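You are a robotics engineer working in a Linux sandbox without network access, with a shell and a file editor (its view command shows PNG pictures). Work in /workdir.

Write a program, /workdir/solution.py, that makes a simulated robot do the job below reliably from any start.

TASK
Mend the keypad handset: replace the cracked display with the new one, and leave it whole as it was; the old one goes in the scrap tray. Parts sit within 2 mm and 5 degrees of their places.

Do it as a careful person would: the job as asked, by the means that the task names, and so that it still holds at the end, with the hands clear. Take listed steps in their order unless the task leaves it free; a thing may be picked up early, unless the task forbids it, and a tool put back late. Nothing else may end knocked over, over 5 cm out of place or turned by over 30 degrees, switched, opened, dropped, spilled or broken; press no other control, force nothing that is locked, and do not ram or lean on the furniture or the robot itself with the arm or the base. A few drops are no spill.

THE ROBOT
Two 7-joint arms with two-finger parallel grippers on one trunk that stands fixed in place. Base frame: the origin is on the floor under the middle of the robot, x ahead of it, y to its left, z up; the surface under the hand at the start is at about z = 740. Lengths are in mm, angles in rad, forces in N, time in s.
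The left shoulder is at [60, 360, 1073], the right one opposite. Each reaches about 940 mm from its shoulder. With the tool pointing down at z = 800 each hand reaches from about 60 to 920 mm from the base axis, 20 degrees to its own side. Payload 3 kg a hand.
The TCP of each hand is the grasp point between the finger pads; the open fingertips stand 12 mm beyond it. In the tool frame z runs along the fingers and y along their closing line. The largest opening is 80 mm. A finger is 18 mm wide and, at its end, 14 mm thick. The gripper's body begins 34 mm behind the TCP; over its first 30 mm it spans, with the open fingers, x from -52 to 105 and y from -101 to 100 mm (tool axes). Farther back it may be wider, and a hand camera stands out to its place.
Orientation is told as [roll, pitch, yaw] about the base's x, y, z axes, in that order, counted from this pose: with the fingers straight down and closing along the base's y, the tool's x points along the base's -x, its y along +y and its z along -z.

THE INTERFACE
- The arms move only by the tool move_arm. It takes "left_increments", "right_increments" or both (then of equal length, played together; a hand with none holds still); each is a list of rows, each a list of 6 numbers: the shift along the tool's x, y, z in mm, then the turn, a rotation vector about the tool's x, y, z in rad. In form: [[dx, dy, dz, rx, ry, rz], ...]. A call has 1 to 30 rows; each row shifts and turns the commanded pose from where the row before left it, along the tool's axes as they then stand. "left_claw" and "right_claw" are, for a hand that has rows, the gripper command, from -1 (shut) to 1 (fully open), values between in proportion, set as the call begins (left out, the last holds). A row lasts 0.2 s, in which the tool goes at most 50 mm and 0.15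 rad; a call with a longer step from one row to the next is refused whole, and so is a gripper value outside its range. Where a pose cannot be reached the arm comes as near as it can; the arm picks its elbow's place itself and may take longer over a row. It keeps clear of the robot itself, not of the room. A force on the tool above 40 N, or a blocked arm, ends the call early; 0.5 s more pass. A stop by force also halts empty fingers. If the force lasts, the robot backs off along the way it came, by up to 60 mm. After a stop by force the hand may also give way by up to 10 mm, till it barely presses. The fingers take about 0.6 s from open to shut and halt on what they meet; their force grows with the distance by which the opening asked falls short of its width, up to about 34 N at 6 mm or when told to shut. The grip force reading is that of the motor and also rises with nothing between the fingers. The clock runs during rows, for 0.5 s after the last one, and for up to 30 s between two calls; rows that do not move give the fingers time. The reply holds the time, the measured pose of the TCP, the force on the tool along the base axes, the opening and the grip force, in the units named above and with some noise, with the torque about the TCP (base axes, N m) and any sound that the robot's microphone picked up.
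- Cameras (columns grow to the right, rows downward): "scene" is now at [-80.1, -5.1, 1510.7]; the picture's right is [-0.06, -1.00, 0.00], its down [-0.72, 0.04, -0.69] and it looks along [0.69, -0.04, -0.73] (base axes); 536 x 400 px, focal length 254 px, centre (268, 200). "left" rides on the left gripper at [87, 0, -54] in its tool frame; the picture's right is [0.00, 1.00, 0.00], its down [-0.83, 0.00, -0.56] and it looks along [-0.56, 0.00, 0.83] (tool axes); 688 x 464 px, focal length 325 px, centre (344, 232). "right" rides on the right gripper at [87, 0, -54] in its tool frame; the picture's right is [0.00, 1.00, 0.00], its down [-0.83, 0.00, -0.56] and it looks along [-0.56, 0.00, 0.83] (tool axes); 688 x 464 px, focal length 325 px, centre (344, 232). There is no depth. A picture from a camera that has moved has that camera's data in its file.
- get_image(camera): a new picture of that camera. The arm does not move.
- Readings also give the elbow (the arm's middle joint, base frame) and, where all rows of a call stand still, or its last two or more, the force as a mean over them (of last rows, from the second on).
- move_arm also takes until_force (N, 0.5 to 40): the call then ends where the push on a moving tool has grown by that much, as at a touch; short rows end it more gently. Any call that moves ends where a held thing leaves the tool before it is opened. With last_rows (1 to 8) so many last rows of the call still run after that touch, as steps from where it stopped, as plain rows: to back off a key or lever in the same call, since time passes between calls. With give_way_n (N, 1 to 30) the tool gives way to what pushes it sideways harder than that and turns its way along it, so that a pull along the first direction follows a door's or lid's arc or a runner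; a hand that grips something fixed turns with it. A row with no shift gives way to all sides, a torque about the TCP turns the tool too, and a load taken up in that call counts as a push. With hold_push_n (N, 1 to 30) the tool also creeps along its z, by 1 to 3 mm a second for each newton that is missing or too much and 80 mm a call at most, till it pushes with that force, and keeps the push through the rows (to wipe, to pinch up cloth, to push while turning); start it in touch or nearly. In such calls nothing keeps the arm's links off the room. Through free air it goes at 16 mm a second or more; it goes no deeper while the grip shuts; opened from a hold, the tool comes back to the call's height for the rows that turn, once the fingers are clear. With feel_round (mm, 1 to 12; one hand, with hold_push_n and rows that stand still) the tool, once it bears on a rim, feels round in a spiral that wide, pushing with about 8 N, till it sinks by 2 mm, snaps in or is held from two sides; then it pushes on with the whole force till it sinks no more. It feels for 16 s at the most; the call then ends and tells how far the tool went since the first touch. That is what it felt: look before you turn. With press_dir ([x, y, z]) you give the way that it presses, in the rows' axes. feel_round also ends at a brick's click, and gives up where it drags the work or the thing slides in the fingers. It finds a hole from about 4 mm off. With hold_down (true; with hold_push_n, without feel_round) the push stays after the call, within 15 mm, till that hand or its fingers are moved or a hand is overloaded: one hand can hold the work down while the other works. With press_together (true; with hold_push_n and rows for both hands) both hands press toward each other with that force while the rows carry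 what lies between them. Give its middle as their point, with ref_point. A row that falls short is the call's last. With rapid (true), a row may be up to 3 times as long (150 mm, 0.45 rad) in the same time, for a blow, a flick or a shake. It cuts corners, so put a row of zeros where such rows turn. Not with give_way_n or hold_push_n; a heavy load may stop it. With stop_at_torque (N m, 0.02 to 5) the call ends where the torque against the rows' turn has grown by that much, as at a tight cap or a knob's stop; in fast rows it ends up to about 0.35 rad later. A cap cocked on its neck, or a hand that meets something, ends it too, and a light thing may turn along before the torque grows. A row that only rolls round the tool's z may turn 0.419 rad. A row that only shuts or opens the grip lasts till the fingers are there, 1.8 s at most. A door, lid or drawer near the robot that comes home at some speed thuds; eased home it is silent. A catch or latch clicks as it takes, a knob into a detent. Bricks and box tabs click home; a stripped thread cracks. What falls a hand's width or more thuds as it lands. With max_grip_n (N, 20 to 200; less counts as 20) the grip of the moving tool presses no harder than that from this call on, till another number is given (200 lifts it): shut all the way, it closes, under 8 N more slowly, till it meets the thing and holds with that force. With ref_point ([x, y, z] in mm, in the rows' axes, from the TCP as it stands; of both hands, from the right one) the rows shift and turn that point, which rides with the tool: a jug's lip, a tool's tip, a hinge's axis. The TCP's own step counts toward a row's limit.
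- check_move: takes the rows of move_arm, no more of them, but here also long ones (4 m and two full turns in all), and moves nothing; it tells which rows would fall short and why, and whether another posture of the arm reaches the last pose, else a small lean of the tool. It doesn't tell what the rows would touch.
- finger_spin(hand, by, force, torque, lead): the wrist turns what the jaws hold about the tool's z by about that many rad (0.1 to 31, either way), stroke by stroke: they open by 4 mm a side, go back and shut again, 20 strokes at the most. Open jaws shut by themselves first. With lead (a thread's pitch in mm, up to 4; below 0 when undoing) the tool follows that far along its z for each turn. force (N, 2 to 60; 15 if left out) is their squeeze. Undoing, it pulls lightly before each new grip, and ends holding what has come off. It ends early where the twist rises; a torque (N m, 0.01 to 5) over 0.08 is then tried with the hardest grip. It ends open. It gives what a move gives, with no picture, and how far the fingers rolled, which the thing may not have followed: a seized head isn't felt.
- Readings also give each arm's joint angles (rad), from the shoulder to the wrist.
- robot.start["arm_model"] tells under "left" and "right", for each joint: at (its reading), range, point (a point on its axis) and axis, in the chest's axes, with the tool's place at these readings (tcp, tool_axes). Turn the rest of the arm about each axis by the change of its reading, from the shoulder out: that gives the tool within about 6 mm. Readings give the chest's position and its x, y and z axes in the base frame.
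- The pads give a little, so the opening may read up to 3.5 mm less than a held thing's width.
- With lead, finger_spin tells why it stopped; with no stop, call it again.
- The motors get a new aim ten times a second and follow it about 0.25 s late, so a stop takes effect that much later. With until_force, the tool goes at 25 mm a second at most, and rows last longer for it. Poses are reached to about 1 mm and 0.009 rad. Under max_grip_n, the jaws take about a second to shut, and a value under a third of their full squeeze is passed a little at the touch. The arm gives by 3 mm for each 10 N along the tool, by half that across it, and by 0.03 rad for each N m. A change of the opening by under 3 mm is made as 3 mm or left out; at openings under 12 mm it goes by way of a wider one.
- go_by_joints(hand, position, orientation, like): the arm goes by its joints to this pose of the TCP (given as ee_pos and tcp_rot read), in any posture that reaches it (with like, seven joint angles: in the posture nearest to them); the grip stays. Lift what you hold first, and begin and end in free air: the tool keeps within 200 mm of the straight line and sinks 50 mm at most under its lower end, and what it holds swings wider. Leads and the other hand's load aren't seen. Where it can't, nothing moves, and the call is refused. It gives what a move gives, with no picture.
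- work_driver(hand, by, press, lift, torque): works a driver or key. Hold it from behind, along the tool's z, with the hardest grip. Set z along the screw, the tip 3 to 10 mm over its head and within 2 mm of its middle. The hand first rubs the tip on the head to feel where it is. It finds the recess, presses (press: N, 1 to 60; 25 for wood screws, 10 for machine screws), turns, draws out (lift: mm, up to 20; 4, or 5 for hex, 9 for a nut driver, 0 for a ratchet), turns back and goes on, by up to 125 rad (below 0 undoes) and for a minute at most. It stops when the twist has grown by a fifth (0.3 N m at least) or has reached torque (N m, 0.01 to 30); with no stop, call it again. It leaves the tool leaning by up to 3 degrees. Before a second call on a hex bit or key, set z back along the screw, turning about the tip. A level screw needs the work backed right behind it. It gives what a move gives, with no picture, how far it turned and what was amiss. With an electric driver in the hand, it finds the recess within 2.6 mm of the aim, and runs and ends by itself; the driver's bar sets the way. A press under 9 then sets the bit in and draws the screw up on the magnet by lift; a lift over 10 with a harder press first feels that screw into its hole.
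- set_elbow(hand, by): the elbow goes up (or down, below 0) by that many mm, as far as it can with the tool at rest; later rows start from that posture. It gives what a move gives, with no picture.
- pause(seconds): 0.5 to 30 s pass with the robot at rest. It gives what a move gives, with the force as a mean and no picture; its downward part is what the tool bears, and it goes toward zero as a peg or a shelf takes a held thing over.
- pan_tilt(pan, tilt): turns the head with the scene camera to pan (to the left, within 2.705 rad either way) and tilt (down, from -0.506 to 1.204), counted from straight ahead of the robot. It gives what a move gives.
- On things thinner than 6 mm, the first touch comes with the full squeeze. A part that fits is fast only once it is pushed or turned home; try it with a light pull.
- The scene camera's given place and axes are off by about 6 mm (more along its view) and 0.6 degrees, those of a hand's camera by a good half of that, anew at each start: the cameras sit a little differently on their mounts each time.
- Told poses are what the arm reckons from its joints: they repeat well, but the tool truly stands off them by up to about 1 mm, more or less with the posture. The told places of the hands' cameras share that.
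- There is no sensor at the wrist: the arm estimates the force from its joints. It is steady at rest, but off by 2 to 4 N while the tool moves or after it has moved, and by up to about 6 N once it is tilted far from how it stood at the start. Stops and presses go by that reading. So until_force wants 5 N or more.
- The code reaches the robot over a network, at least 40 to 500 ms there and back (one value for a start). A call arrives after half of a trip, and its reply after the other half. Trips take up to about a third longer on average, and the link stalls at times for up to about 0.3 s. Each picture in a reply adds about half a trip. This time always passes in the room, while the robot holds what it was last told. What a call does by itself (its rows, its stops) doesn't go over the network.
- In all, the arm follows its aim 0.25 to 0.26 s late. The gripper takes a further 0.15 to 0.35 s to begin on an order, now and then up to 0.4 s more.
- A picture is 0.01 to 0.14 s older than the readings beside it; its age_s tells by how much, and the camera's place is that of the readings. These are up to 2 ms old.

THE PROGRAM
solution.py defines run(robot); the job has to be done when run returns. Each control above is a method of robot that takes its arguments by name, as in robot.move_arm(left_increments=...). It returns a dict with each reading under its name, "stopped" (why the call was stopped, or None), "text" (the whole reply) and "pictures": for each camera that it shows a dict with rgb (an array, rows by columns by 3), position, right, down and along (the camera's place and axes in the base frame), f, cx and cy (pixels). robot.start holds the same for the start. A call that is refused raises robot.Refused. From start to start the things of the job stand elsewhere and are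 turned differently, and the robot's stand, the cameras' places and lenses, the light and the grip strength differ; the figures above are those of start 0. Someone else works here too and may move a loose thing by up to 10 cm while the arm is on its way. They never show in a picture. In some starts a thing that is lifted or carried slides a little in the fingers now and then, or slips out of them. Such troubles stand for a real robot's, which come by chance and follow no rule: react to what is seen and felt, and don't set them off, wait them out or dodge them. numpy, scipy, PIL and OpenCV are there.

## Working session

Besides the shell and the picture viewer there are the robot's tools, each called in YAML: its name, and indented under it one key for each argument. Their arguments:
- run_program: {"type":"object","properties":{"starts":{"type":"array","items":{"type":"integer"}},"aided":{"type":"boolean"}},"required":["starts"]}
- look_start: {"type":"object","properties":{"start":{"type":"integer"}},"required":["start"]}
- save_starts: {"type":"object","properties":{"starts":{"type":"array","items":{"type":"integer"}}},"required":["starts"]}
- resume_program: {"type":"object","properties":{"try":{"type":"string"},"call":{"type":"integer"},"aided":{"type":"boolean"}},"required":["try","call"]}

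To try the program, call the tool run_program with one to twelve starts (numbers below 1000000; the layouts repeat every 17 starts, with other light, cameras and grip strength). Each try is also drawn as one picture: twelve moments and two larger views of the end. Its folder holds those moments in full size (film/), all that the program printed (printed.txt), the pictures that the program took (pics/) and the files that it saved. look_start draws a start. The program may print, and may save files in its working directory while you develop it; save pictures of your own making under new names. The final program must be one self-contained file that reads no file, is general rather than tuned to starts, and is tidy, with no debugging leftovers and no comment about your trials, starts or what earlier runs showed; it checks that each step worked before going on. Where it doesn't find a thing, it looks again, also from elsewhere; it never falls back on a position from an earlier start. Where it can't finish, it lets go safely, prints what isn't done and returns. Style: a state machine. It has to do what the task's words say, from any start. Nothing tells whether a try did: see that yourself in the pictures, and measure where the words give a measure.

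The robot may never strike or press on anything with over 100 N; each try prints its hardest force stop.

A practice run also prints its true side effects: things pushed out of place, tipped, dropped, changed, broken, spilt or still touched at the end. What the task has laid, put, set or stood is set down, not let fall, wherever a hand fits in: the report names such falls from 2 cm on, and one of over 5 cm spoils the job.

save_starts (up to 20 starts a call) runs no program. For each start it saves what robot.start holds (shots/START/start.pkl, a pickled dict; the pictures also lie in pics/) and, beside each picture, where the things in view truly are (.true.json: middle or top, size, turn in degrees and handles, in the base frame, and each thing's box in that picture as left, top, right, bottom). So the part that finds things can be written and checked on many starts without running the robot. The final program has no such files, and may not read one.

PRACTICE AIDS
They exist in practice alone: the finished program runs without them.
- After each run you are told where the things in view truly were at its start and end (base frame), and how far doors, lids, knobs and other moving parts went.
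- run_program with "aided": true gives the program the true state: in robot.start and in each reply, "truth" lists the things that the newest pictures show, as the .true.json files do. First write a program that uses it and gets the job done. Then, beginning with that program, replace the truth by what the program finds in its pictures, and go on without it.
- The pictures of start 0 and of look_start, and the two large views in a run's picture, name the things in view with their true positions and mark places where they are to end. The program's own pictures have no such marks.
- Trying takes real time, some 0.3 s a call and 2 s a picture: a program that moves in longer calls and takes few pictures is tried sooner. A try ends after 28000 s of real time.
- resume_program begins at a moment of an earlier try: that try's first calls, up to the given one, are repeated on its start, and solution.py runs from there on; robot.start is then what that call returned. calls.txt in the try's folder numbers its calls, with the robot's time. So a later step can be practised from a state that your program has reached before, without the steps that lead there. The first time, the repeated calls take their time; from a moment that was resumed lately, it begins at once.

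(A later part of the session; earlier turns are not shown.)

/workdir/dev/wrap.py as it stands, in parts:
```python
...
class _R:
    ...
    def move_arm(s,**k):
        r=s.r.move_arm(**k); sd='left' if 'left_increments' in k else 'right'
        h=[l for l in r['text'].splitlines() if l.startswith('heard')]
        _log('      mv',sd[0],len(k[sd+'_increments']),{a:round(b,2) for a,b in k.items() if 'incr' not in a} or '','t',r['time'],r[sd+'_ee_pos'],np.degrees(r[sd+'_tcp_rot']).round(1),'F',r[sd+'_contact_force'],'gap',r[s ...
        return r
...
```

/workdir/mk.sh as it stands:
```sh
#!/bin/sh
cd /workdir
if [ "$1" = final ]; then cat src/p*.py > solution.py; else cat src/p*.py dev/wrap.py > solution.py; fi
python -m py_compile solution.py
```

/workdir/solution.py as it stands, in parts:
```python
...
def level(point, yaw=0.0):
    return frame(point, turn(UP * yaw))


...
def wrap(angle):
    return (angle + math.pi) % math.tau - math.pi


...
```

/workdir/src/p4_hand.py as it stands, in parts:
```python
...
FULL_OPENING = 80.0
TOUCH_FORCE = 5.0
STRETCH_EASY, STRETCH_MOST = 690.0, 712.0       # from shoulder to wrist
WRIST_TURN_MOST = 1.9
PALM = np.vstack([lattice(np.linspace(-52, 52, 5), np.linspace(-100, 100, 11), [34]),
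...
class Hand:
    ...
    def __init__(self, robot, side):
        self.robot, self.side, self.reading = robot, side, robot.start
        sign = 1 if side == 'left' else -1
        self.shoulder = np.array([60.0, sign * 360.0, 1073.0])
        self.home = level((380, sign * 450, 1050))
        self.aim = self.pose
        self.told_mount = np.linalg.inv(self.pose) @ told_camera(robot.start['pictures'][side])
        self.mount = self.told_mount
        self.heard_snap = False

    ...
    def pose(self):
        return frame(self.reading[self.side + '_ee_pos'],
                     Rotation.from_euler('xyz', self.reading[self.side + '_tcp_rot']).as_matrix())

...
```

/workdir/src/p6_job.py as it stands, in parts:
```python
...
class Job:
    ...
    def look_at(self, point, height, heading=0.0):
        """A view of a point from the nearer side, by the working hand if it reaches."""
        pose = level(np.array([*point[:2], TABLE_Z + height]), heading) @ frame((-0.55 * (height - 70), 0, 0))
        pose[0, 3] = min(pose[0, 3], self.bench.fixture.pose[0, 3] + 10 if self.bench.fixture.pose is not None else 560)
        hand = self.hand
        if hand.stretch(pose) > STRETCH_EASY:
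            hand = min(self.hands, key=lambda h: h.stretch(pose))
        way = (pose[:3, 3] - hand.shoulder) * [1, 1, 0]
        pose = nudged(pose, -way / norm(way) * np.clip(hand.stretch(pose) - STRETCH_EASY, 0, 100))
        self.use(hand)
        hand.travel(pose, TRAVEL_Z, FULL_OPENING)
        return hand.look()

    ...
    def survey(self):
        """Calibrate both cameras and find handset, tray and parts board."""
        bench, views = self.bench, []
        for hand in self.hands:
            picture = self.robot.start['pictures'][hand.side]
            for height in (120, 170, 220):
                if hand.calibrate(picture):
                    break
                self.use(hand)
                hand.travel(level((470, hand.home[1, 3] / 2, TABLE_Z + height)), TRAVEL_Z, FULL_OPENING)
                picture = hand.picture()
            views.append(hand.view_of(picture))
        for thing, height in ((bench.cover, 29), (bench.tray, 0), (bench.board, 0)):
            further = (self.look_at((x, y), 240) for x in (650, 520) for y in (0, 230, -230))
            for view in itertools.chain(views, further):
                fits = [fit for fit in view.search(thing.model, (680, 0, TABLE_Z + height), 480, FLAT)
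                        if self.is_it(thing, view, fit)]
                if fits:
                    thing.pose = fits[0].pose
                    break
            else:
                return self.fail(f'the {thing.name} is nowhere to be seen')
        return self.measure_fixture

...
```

View /workdir/runs/015_start16/film.png

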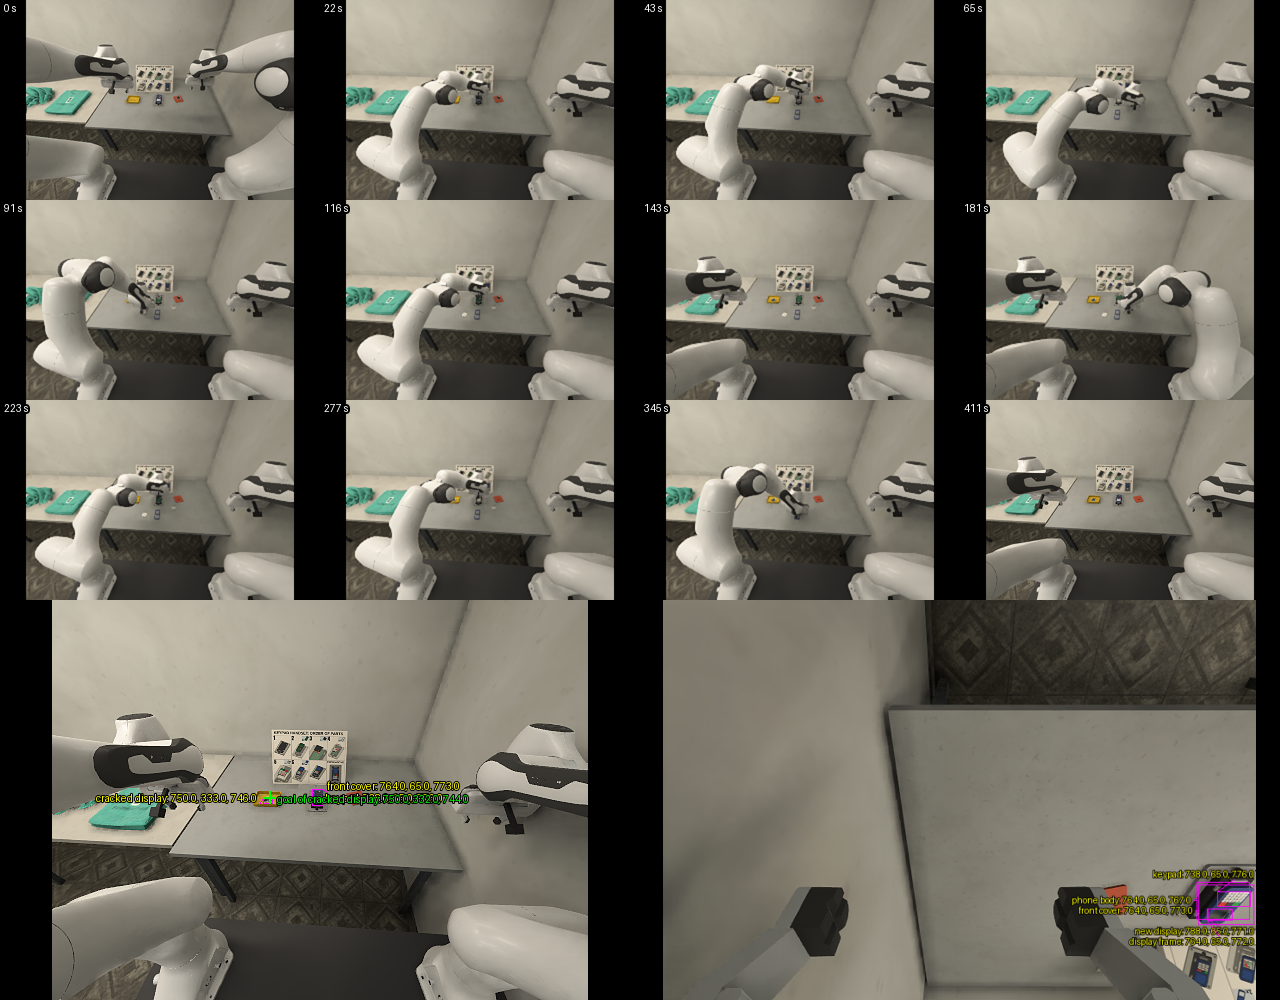

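```bash
cd /workdir; sed -n 1,8p runs/015_start16/log.txt; sed -n 112,150p runs/015_start16/log.txt; tail -8 runs/015_start16/log.txt; ls runs/015_start16 runs/015_start16/film | head -70; ls shots
```

```text
STATE survey front cover onto the table tries 0 mis 0 cpu 0
STATE measure_fixture front cover onto the table tries 0 mis 0 cpu 3
      mv r 10 {'right_claw': 1.0} t 5.1 [379.4, -449.6, 1050.7] [-0.2  0.   0.1] F [-1.3, 1.7, 0.7] gap 80.0 
      mv l 11 {'left_claw': 1.0} t 8.0 [559.4, 63.2, 869.7] [0. 0. 0.] F [0.3, 1.3, 0.2] gap 80.0 
    pic 1 left
    spot front cover True [762.72 64.14 768.42 | -0.0 0.2 -0.1] m0.94 s1.00 n1 
STATE choose_grip front cover onto the table tries 0 mis 0 cpu 3
    grip ('left', '[762.76 64.15 782.02 | -0.0 0.2 -0.1]', 48, 60, np.float64(0.0), 680)
STATE find cracked display into the scrap tray tries 0 mis 0 cpu 6
      mv l 2  t 104.4 [582.9, 184.2, 819.5] [ 0.  -0.1 -0.2] F [0.9, 1.0, -1.1] gap 53.4 
      mv l 8 {'left_claw': 1.0} t 106.7 [677.6, 333.8, 940.5] [ 0.  -0.1 -0.2] F [1.1, 1.2, 0.1] gap 80.0 
    pic 14 left
    spot scrap tray True [749.58 334.48 737.96 | 0.1 3.0 -0.0] m1.00 s1.00 n1 
STATE choose_grip cracked display into the scrap tray tries 0 mis 0 cpu 6
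    grip ('left', '[786.23 64.15 780.98 | -0.0 -5.2 -0.1]', 38, 50, np.float64(2.0), 686)
      mv l 8 {'left_claw': 0.25} t 109.4 [786.2, 64.2, 820.4] [ 0.2 -5.   0.2] F [-0.1, 1.3, 1.3] gap 49.9 
      mv l 3 {'left_claw': 0.25} t 110.7 [786.5, 64.2, 812.9] [ 0.1 -5.1  0.1] F [0.7, 1.4, 0.6] gap 49.9 
    pic 15 left
    fixture [763.74 64.95 740.13 | -0.1 0.2 -0.1] m0.87 s0.80 n1 
    spot cracked display True [787.69 64.95 769.23 | -0.1 0.1 -0.1] m0.92 s1.00 n1 rel [-0.18 -0.01 0.21 | 0.0 -0.2 -0.0] err 0.18 0.21 0.29
    grip ('left', '[786.61 64.98 782.19 | -0.1 -5.2 -0.1]', 38, 50, np.float64(2.0), 685)
STATE grasp cracked display into the scrap tray tries 1 mis 0 cpu 7
      mv l 5 {'left_claw': 0.25} t 113.0 [786.5, 64.2, 812.8] [ 0.1 -5.1  0.1] F [0.7, 1.4, 0.6] gap 49.9 
      mv l 2  t 114.1 [786.2, 64.5, 801.7] [ 0.1 -5.1  0.1] F [0.8, 1.0, 0.7] gap 49.9 
      mv l 5 {'until_force': 10.0} t 115.8 [787.3, 64.5, 784.1] [ 0.1 -5.1  0.1] F [0.5, 1.1, 0.4] gap 49.9 
      mv l 3  t 117.0 [786.8, 64.6, 782.3] [ 0.1 -5.1  0.1] F [1.1, 0.8, 0.4] gap 49.9 
      mv l 5 {'left_claw': -1.0} t 119.1 [786.7, 65.1, 782.3] [ 0.  -5.1  0.1] F [1.6, 0.1, 2.7] gap 36.8 
      mv l 6  t 121.0 [786.5, 64.6, 790.6] [ 0.  -5.1  0.1] F [1.6, 0.1, -0.7] gap 36.8 
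STATE route cracked display into the scrap tray tries 1 mis 0 cpu 7
    pic 16 left
    held True [0.01 0.00 -13.27 | -0.2 5.2 -0.2] m0.86 s0.88 n1
STATE scrap cracked display into the scrap tray tries 1 mis 0 cpu 7
      mv l 22  t 126.5 [748.2, 335.5, 788.5] [ 0.5 -5.1  0. ] F [1.7, -0.1, 0.6] gap 36.8 
    pic 17 left
    held True [0.13 0.01 -13.34 | -0.2 5.2 -0.2] m0.83 s0.89 n1
      mv l 7 {'until_force': 10.0} t 129.1 [748.3, 334.7, 761.8] [ 0.5 -5.2  0. ] F [0.1, -0.6, 0.1] gap 36.8 
      mv l 12 {'until_force': 5.0} t 131.4 [748.3, 334.2, 757.2] [ 0.2 -5.1  0. ] F [0.8, -0.4, 0.2] gap 36.8 stopped in row 8 (left hand): the force on the tool changed by as much as w
      mv l 5 {'left_claw': -0.03} t 133.1 [748.3, 334.4, 757.2] [ 0.2 -5.1  0. ] F [0.6, 0.0, 0.2] gap 38.6 
      mv l 5 {'left_claw': 0.17} t 135.2 [748.3, 334.4, 757.2] [ 0.2 -5.1  0. ] F [0.3, -0.2, 0.2] gap 46.7 
      mv l 3  t 136.5 [747.1, 334.4, 766.8] [ 0.2 -5.1  0. ] F [0.9, 1.1, -0.9] gap 46.7 
      mv l 4  t 138.0 [747.2, 334.3, 788.8] [ 0.2 -5.1  0. ] F [0.4, 0.6, -0.9] gap 46.7 
STATE check cracked display into the scrap tray tries 1 mis 0 cpu 7
    pic 18 left
    spot cracked display True [749.71 332.90 743.99 | -0.1 0.3 -0.1] m0.93 s1.00 n1 
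STATE judge cracked display into the scrap tray tries 1 mis 0 cpu 7
STATE next_step cracked display into the scrap tray tries 1 mis 0 cpu 7
STATE find new display into the handset tries 0 mis 0 cpu 7
    fixture [763.68 64.80 739.94 | -0.1 0.2 -0.1] m0.89 s1.00 n1 
    spot front cover True [763.78 64.86 768.99 | 0.1 0.5 0.2] m0.91 s1.00 n1 rel [-0.02 -0.03 0.05 | 0.1 0.3 0.4] err 0.39 0.05 0.40
STATE judge front cover into the handset tries 1 mis 0 cpu 20
STATE next_step front cover into the handset tries 1 mis 0 cpu 20
STATE finish [] [] tries 1 mis 0 cpu 20
      mv l 4  t 405.8 [769.7, 65.4, 879.1] [ 0.   0.1 -0.2] F [0.5, 1.0, 0.4] gap 63.5 
      mv l 17 {'left_claw': 1.0} t 409.9 [378.8, 449.9, 1047.8] [ 0.   0.1 -0.2] F [0.6, 1.3, -0.2] gap 80.0 
      mv r 3 {'right_claw': 1.0} t 411.2 [379.5, -449.2, 1050.1] [-0.2  0.  -0.1] F [-2.1, -1.4, 1.8] gap 79.8 
runs/015_start16:
calls.txt
film
film.png
log.txt
pics
printed.txt
solution.py
v000.pkl
v001.pkl
v002.pkl
v003.pkl
v004.pkl
v005.pkl
v006.pkl
v007.pkl
v008.pkl
v009.pkl
v010.pkl
v011.pkl
v012.pkl
v013.pkl
v014.pkl
v015.pkl
v016.pkl
v017.pkl
v018.pkl
v019.pkl
v020.pkl
v021.pkl
v022.pkl
v023.pkl
v024.pkl
v025.pkl
v026.pkl
v027.pkl
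v028.pkl
v029.pkl
v030.pkl
v031.pkl
v032.pkl
v033.pkl
v034.pkl
v035.pkl
v036.pkl
v037.pkl
v038.pkl
v039.pkl
v040.pkl
v041.pkl
v042.pkl
v043.pkl
v044.pkl
v045.pkl
v046.pkl
v047.pkl
v048.pkl
v049.pkl
v050.pkl
v051.pkl
v052.pkl
v053.pkl
v054.pkl
v055.pkl

runs/015_start16/film:
00_0s.png
01_22s.png
02_43s.png
03_65s.png
0
1
10
11
12
13
14
15
16
2
3
4
5
6
7
8
9
```

```bash
cd /workdir; ls runs/015_start16/film shots/16 shots/16/pics; python - <<'E'
import cv2,numpy as np,glob
ims=[]
for s in range(17):
    f=glob.glob(f'shots/{s}/pics/*scene.png')[0]
    im=cv2.imread(f); im=cv2.resize(im,(400,298)); cv2.putText(im,str(s),(5,20),0,0.7,(0,0,255),2); ims.append(im)
while len(ims)%4: ims.append(ims[0]*0)
cv2.imwrite('pics/m.png',np.vstack([np.hstack(ims[i:i+4]) for i in range(0,len(ims),4)]))
E
```

```text
runs/015_start16/film:
00_0s.png
01_22s.png
02_43s.png
03_65s.png
04_91s.png
05_116s.png
06_143s.png
07_181s.png
08_223s.png
09_277s.png
10_345s.png
11_411s.png

shots/16:
pics
start.pkl

shots/16/pics:
000_left.json
000_left.png
000_left.true.json
000_right.json
000_right.png
000_right.true.json
000_scene.json
000_scene.png
000_scene.true.json
```

View /workdir/pics/m.png

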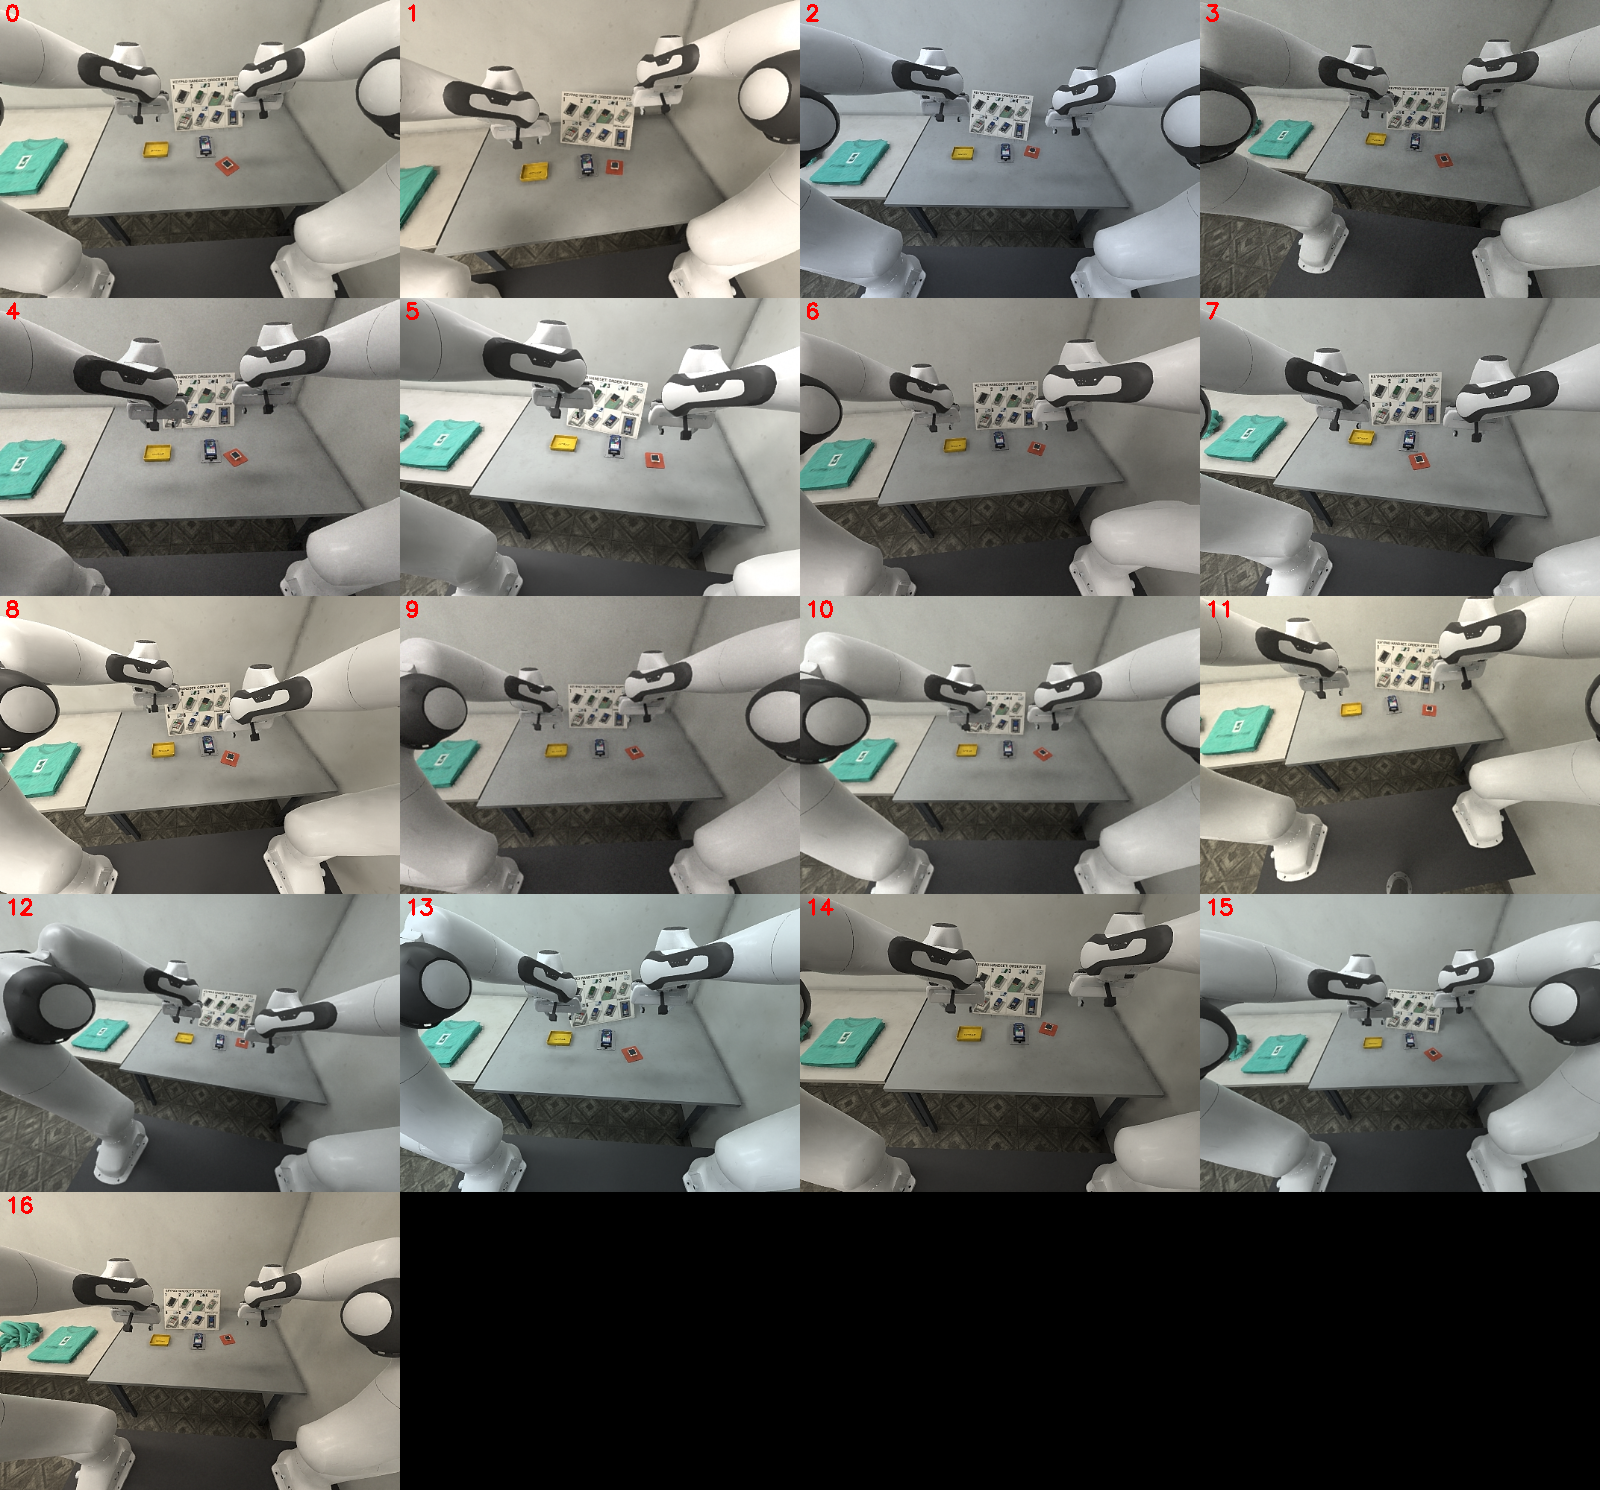

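```bash
cd /workdir; python - <<'E'
import cv2,numpy as np,json,pickle
for s in range(17):
    t=json.load(open(f'shots/{s}/pics/000_scene.true.json'))
    th=t if isinstance(t,list) else t.get('things',t)
    c=[x for x in th if x['name']=='front cover']
    st=pickle.load(open(f'shots/{s}/start.pkl','rb'))
    print(s,c[0].get('centre') if c else None, st['left_ee_pos'],st['right_ee_pos'],st['right_elbow'])
j=json.load(open('shots/16/pics/000_scene.json')); print(j)
im=cv2.imread('shots/16/pics/000_scene.png')
p=pickle.load(open('shots/16/start.pkl','rb'))['pictures']['scene']
R=np.array([p['right'],p['down'],p['along']]).T; o=np.array(p['position'])
im=cv2.resize(im,None,fx=3,fy=3,interpolation=cv2.INTER_CUBIC)
def pr(P):
    l=(np.array(P)-o)@R; return (int((l[0]/l[2]*p['f']+p['cx'])*3),int((l[1]/l[2]*p['f']+p['cy'])*3))
for y,c in ((-500,(0,0,255)),(-550,(0,255,0)),(-600,(255,0,0)),(-650,(255,255,0))):
    cv2.line(im,pr((400,y,740)),pr((1100,y,740)),c,1)
    cv2.line(im,pr((200,y,0)),pr((700,y,0)),c,1)
cv2.imwrite('pics/m.png',im[300:1100,700:1600])
E
```

```text
0 [664.0, -85.0, 773.0] [557.3, 173.3, 1029.2] [577.4, -280.5, 1018.9] [138.0, -348.1, 1390.0]
1 [614.0, -35.0, 773.0] [517.0, 197.7, 1024.9] [593.4, -335.3, 1072.4] [130.1, -356.1, 1392.0]
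2 [714.0, -35.0, 773.0] [579.8, 230.6, 1086.9] [572.3, -305.4, 1030.5] [125.9, -352.2, 1392.9]
3 [664.0, 15.0, 773.0] [506.8, 226.6, 1066.3] [589.2, -233.2, 1075.6] [136.0, -341.0, 1389.9]
4 [664.0, -85.0, 773.0] [503.6, 115.6, 1052.8] [544.4, -238.9, 1079.1] [93.0, -348.1, 1397.9]
5 [714.0, 15.0, 773.0] [506.1, 191.8, 1088.5] [501.6, -194.3, 1046.0] [74.9, -346.0, 1399.1]
6 [764.0, -85.0, 773.0] [623.7, 203.1, 986.1] [445.4, -276.7, 1091.5] [-17.1, -360.9, 1390.0]
7 [714.0, 65.0, 773.0] [492.3, 300.5, 1016.1] [502.1, -170.9, 1012.0] [98.0, -339.9, 1397.0]
8 [664.0, -135.0, 773.0] [633.5, 110.1, 1044.7] [460.8, -255.1, 1012.0] [35.2, -355.0, 1398.9]
9 [714.0, -35.0, 773.0] [638.5, 246.5, 987.2] [580.7, -212.0, 1060.1] [137.0, -338.1, 1390.1]
10 [714.0, -35.0, 773.0] [571.5, 151.1, 1036.8] [563.8, -212.8, 1042.6] [127.8, -339.1, 1391.9]
11 [764.0, -85.0, 773.0] [572.0, 213.1, 1016.3] [476.3, -318.6, 1073.3] [14.0, -354.0, 1395.9]
12 [764.0, 15.0, 773.0] [552.3, 222.2, 1057.9] [491.4, -194.4, 1004.8] [85.0, -345.1, 1398.0]
13 [714.0, 15.0, 773.0] [597.8, 225.2, 987.2] [543.1, -171.6, 1080.9] [107.9, -338.1, 1395.0]
14 [764.0, -85.0, 773.0] [551.8, 169.2, 1058.4] [559.8, -327.0, 1089.3] [93.0, -354.9, 1397.9]
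15 [764.0, -85.0, 773.0] [523.7, 119.1, 1091.8] [618.5, -280.3, 1079.0] [155.1, -346.9, 1385.0]
16 [764.0, 65.0, 773.0] [477.3, 305.4, 1077.0] [612.8, -246.1, 1028.8] [169.1, -339.8, 1379.9]
{'position': [-77.0, 6.0, 1516.2], 'right': [0.0679, -0.9977, 0.0], 'down': [-0.6787, -0.0462, -0.733], 'along': [0.7313, 0.0498, -0.6803], 'f': 215.3, 'cx': 268.0, 'cy': 200.0, 'age_s': 0.035}
```

View /workdir/pics/m.png

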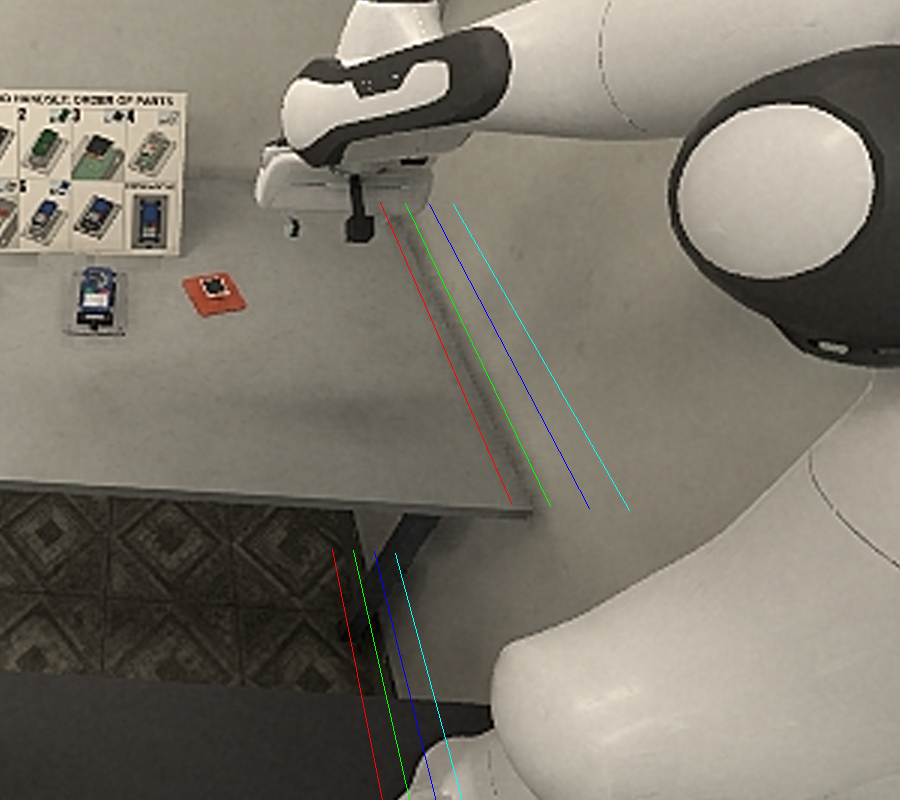

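```bash
cd /workdir; head -c 900 runs/015_start16/calls.txt; ls runs/015_start16/pics | head -3; cat lg.sh; cat sv.py; cat dev/exp1.py; cat dv.py
```

```text
1 5.1 s move_arm
2 8.0 s move_arm
3 8.2 s get_image
4 10.5 s move_arm
5 11.8 s move_arm
6 11.9 s get_image
7 14.1 s move_arm
8 15.2 s move_arm
9 16.9 s move_arm
10 17.9 s move_arm
11 20.0 s move_arm
12 21.9 s move_arm
13 22.2 s get_image
14 23.7 s move_arm
15 27.6 s move_arm
16 27.7 s get_image
17 30.7 s move_arm
18 33.1 s move_arm
19 34.8 s move_arm
20 36.9 s move_arm
21 38.2 s move_arm
22 39.7 s move_arm
23 39.8 s get_image
24 41.2 s move_arm
25 43.2 s move_arm
26 43.4 s get_image
27 45.5 s move_arm
28 46.6 s move_arm
29 48.2 s move_arm
30 49.5 s move_arm
31 50.6 s move_arm
32 51.7 s move_arm
33 53.8 s move_arm
34 55.8 s move_arm
35 56.0 s get_image
36 59.8 s move_arm
37 60.0 s get_image
38 62.7 s move_arm
39 65.5 s move_arm
40 67.1 s move_arm
41 69.0 s move_arm
42 70.3 s move_arm
43 71.8 s move_arm
44 72.0 s get_image
45 73.3 s move_arm
46 75.0 s move_arm
47 76.3 s move_arm
48 76.5 s 000_left.json
000_left.png
000_right.json
#!/bin/sh
# lg.sh run_start 'from pattern' nlines [mv]
if [ -n "$4" ]; then F='zzzz'; else F='      mv\|    pic'; fi
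awk -v p="$2" '$0~p{c++} c>=1' /workdir/runs/$1/log.txt | grep -v "$F" | sed 's/ tries.*//; s/into the handset//; s/onto the table/T/; s/np.float64//g; s/fixture \[.*\] \(m.* rel\)/fx \1/; s/  */ /g' | cut -c1-150 | head -$3
# show saved views: python sv.py run_glob scale cols x0,x1,y0,y1 n n n
from dv import *
run,sc,cols,box=sys.argv[1],float(sys.argv[2]),int(sys.argv[3]),sys.argv[4]
ims=[]
for n in sys.argv[5:]:
    r=run
    if ':' in n: r,n=n.split(':')
    pic,v,t=loadv(glob.glob(f'/workdir/runs/{r}')[0].replace('/workdir/runs/',''),int(n)) if False else loadv(pathlib.Path(f'/workdir/runs/{r}'),int(n))
    im=pic['rgb'][::-1,::-1,::-1]
    if box!='all':
        x0,x1,y0,y1=map(int,box.split(',')); im=im[y0:y1,x0:x1]
    im=cv2.resize(im,None,fx=sc,fy=sc,interpolation=cv2.INTER_CUBIC); cv2.putText(im,n,(5,20),0,.7,(0,255,255),2); ims.append(im)
sheet(ims,cols)

def run(robot):
    global _LOG; _LOG=open('log.txt','w')
    j=Job(_R(robot)); j.survey(); j.measure_fixture(); s=j.choose_grip()
    def rel(m):
        h=j.hand; w=j.grip.width
        if m==1: h.move(raised(h.aim,1),1,rest=1)
        if m==2: h.set_opening(w-0.8)
        if m==3: h.set_opening(w+1)
        if m==4: h.set_opening(w+2.5)
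        g=h.gap
        before=h.pose@j.held
        j.let_go(); j.spot(j.part,h.look())
        D=np.linalg.inv(before)@j.part.pose
        return '%d gap%.1f %.1f,%.1f,%.1f'%(m,g,D[0,3],D[1,3],np.degrees(yaw_of(D)))
    out=[]
    place=j.bench.free_place(j.part,[j.hand])
    for k in range(30):
        if j.grasp()!=j.route: out.append('miss'); break
        j.see_held()
        pose=j.laying_pose(place)
        if k==0: j.bring(pose)
        else: j.hand.move(raised(pose,8),4)
        j.lower(pose)
        out.append(rel(k%5))
        j.grip=plan_grip(j.bench,j.part,[j.hand],None,j.hand)
    for m in range(5): print(' | '.join(out[m::5]))
import pickle,glob,json,time,sys,pathlib
src=''.join(open(f).read() for f in sorted(glob.glob('/workdir/src/p[0-5]*.py')))
exec(src)
def loadpic(f):
    r=pickle.load(open(f,'rb'))
    if 'pictures' in r: return list(r['pictures'].values())[0], r.get('truth',[])
    return r,[]
def tpose(t,h):
    c=t['centre']; return level([c[0],c[1],c[2]-h/2],math.radians(t['yaw']+90))
def draw(pic,view,items,sc=3,crop=None,flip=True):
    im=cv2.resize(np.asarray(pic['rgb'])[...,::-1].copy(),None,fx=sc,fy=sc,interpolation=cv2.INTER_CUBIC)
    hm=cv2.resize(view.hidden,None,fx=sc,fy=sc,interpolation=cv2.INTER_NEAREST)
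    cs,_=cv2.findContours(hm,cv2.RETR_LIST,cv2.CHAIN_APPROX_SIMPLE); cv2.drawContours(im,cs,-1,(255,0,255),1)
    allp=[]
    for m,T in items:
        P,ac,off,w,seen=view.measure(m,T,2)
        px=view.project(P); allp.append(px)
        for p,a,o,ww,s in zip(px,ac,off,w,seen):
            q=tuple(int(v) for v in np.clip((p+.5)*sc,-9999,9999))
            cv2.circle(im,q,1 if sc<3 else 2,(0,255,0) if ww>.3 and abs(o)<.9 else (0,0,255) if s else (255,0,0),-1)
    if crop=='auto' and allp:
        a=np.vstack(allp); lo=np.maximum(a.min(0)-15,0)*sc; hi=(a.max(0)+15)*sc
        im=im[int(lo[1]):int(hi[1]),int(lo[0]):int(hi[0])]
    return im[::-1,::-1].copy() if flip else im
def sheet(ims,cols,out='/workdir/pics/m.png',maxw=1900):
    h=max(i.shape[0] for i in ims); w=max(i.shape[1] for i in ims); rows=(len(ims)+cols-1)//cols
    W=np.zeros((h*rows,w*cols,3),np.uint8)
    for k,i in enumerate(ims): W[k//cols*h:k//cols*h+i.shape[0],k%cols*w:k%cols*w+i.shape[1]]=i
    s=min(1,maxw/max(W.shape[:2]))
    cv2.imwrite(out,cv2.resize(W,None,fx=s,fy=s,interpolation=cv2.INTER_AREA))
def ps(T): 
    return '[%7.2f %7.2f %7.2f | %6.2f %6.2f %7.2f]'%(*T[:3,3],*np.degrees(Rotation.from_matrix(T[:3,:3]).as_euler('xyz')))
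def loadv(run,n):
    d=glob.glob(f'/workdir/runs/{run}*')[0] if isinstance(run,str) else run
    r=pickle.load(open(f'{d}/v{n:03d}.pkl','rb'))
    pic=dict(rgb=cv2.imdecode(r['jpg'],1)[...,::-1].copy(),f=r['f'],cx=r['cx'],cy=r['cy'])
    v=View(pic,r['camera']); v.hidden=cv2.imdecode(r['hidden'],0)
    return pic,v,r['truth']
def P(x,y,z,r=0,p=0,w=0): return frame((x,y,z),Rotation.from_euler('xyz',np.radians([r,p,w])).as_matrix())
```

```bash
cd /workdir; python - <<'E'
import re
def sub(f,a,b):
    s=open(f).read(); assert s.count(a)==1,(f,a,s.count(a)); open(f,'w').write(s.replace(a,b))
sub('src/p4_hand.py',"""        sign = 1 if side == 'left' else -1
        self.shoulder = np.array([60.0, sign * 360.0, 1073.0])
        self.home = level((380, sign * 450, 1050))
""","""        self.shoulder = SHOULDER * (1, 1 if side == 'left' else -1, 1)
        self.home = level(self.shoulder + (310, 0, 20))
""")
sub('src/p4_hand.py',"""TOUCH_FORCE = 5.0
""","""TOUCH_FORCE = 5.0
SHOULDER = np.array([60.0, 360.0, 1073.0])
""")
sub('src/p6_job.py',"""        pose[0, 3] = min(pose[0, 3], self.bench.fixture.pose[0, 3] + 10 if self.bench.fixture.pose is not None else 560)
""","""        fixture = self.bench.fixture.pose
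        pose[0, 3] = min(pose[0, 3], 560 if fixture is None else fixture[0, 3] + 10)
        pose[1, 3] = np.clip(pose[1, 3], -SHOULDER[1], SHOULDER[1])
""")
sub('src/p6_job.py',"""        \"\"\"A view of a point from the nearer side, by the working hand if it reaches.\"\"\"""","""        \"\"\"A view of a point from the nearer side and from within the shoulders' width, by a hand that reaches.\"\"\"""")
sub('src/p6_job.py',"hand.home[1, 3] / 2","0.6 * hand.home[1, 3]")
sub('dev/wrap.py',"'gap',r[sd+'_finger_gap'],","'gap',r[sd+'_finger_gap'],'el',int(r[sd+'_elbow'][1]),")
E
./mk.sh; awk 'length>120{print FILENAME": "FNR": "length}' src/*.py; python -m pyflakes solution.py 2>&1 | head
```

```text
src/p4_hand.py: 59: 121
src/p4_hand.py: 141: 122
src/p5_bench.py: 223: 123
src/p5_bench.py: 229: 122
python3.13: No module named pyflakes
```

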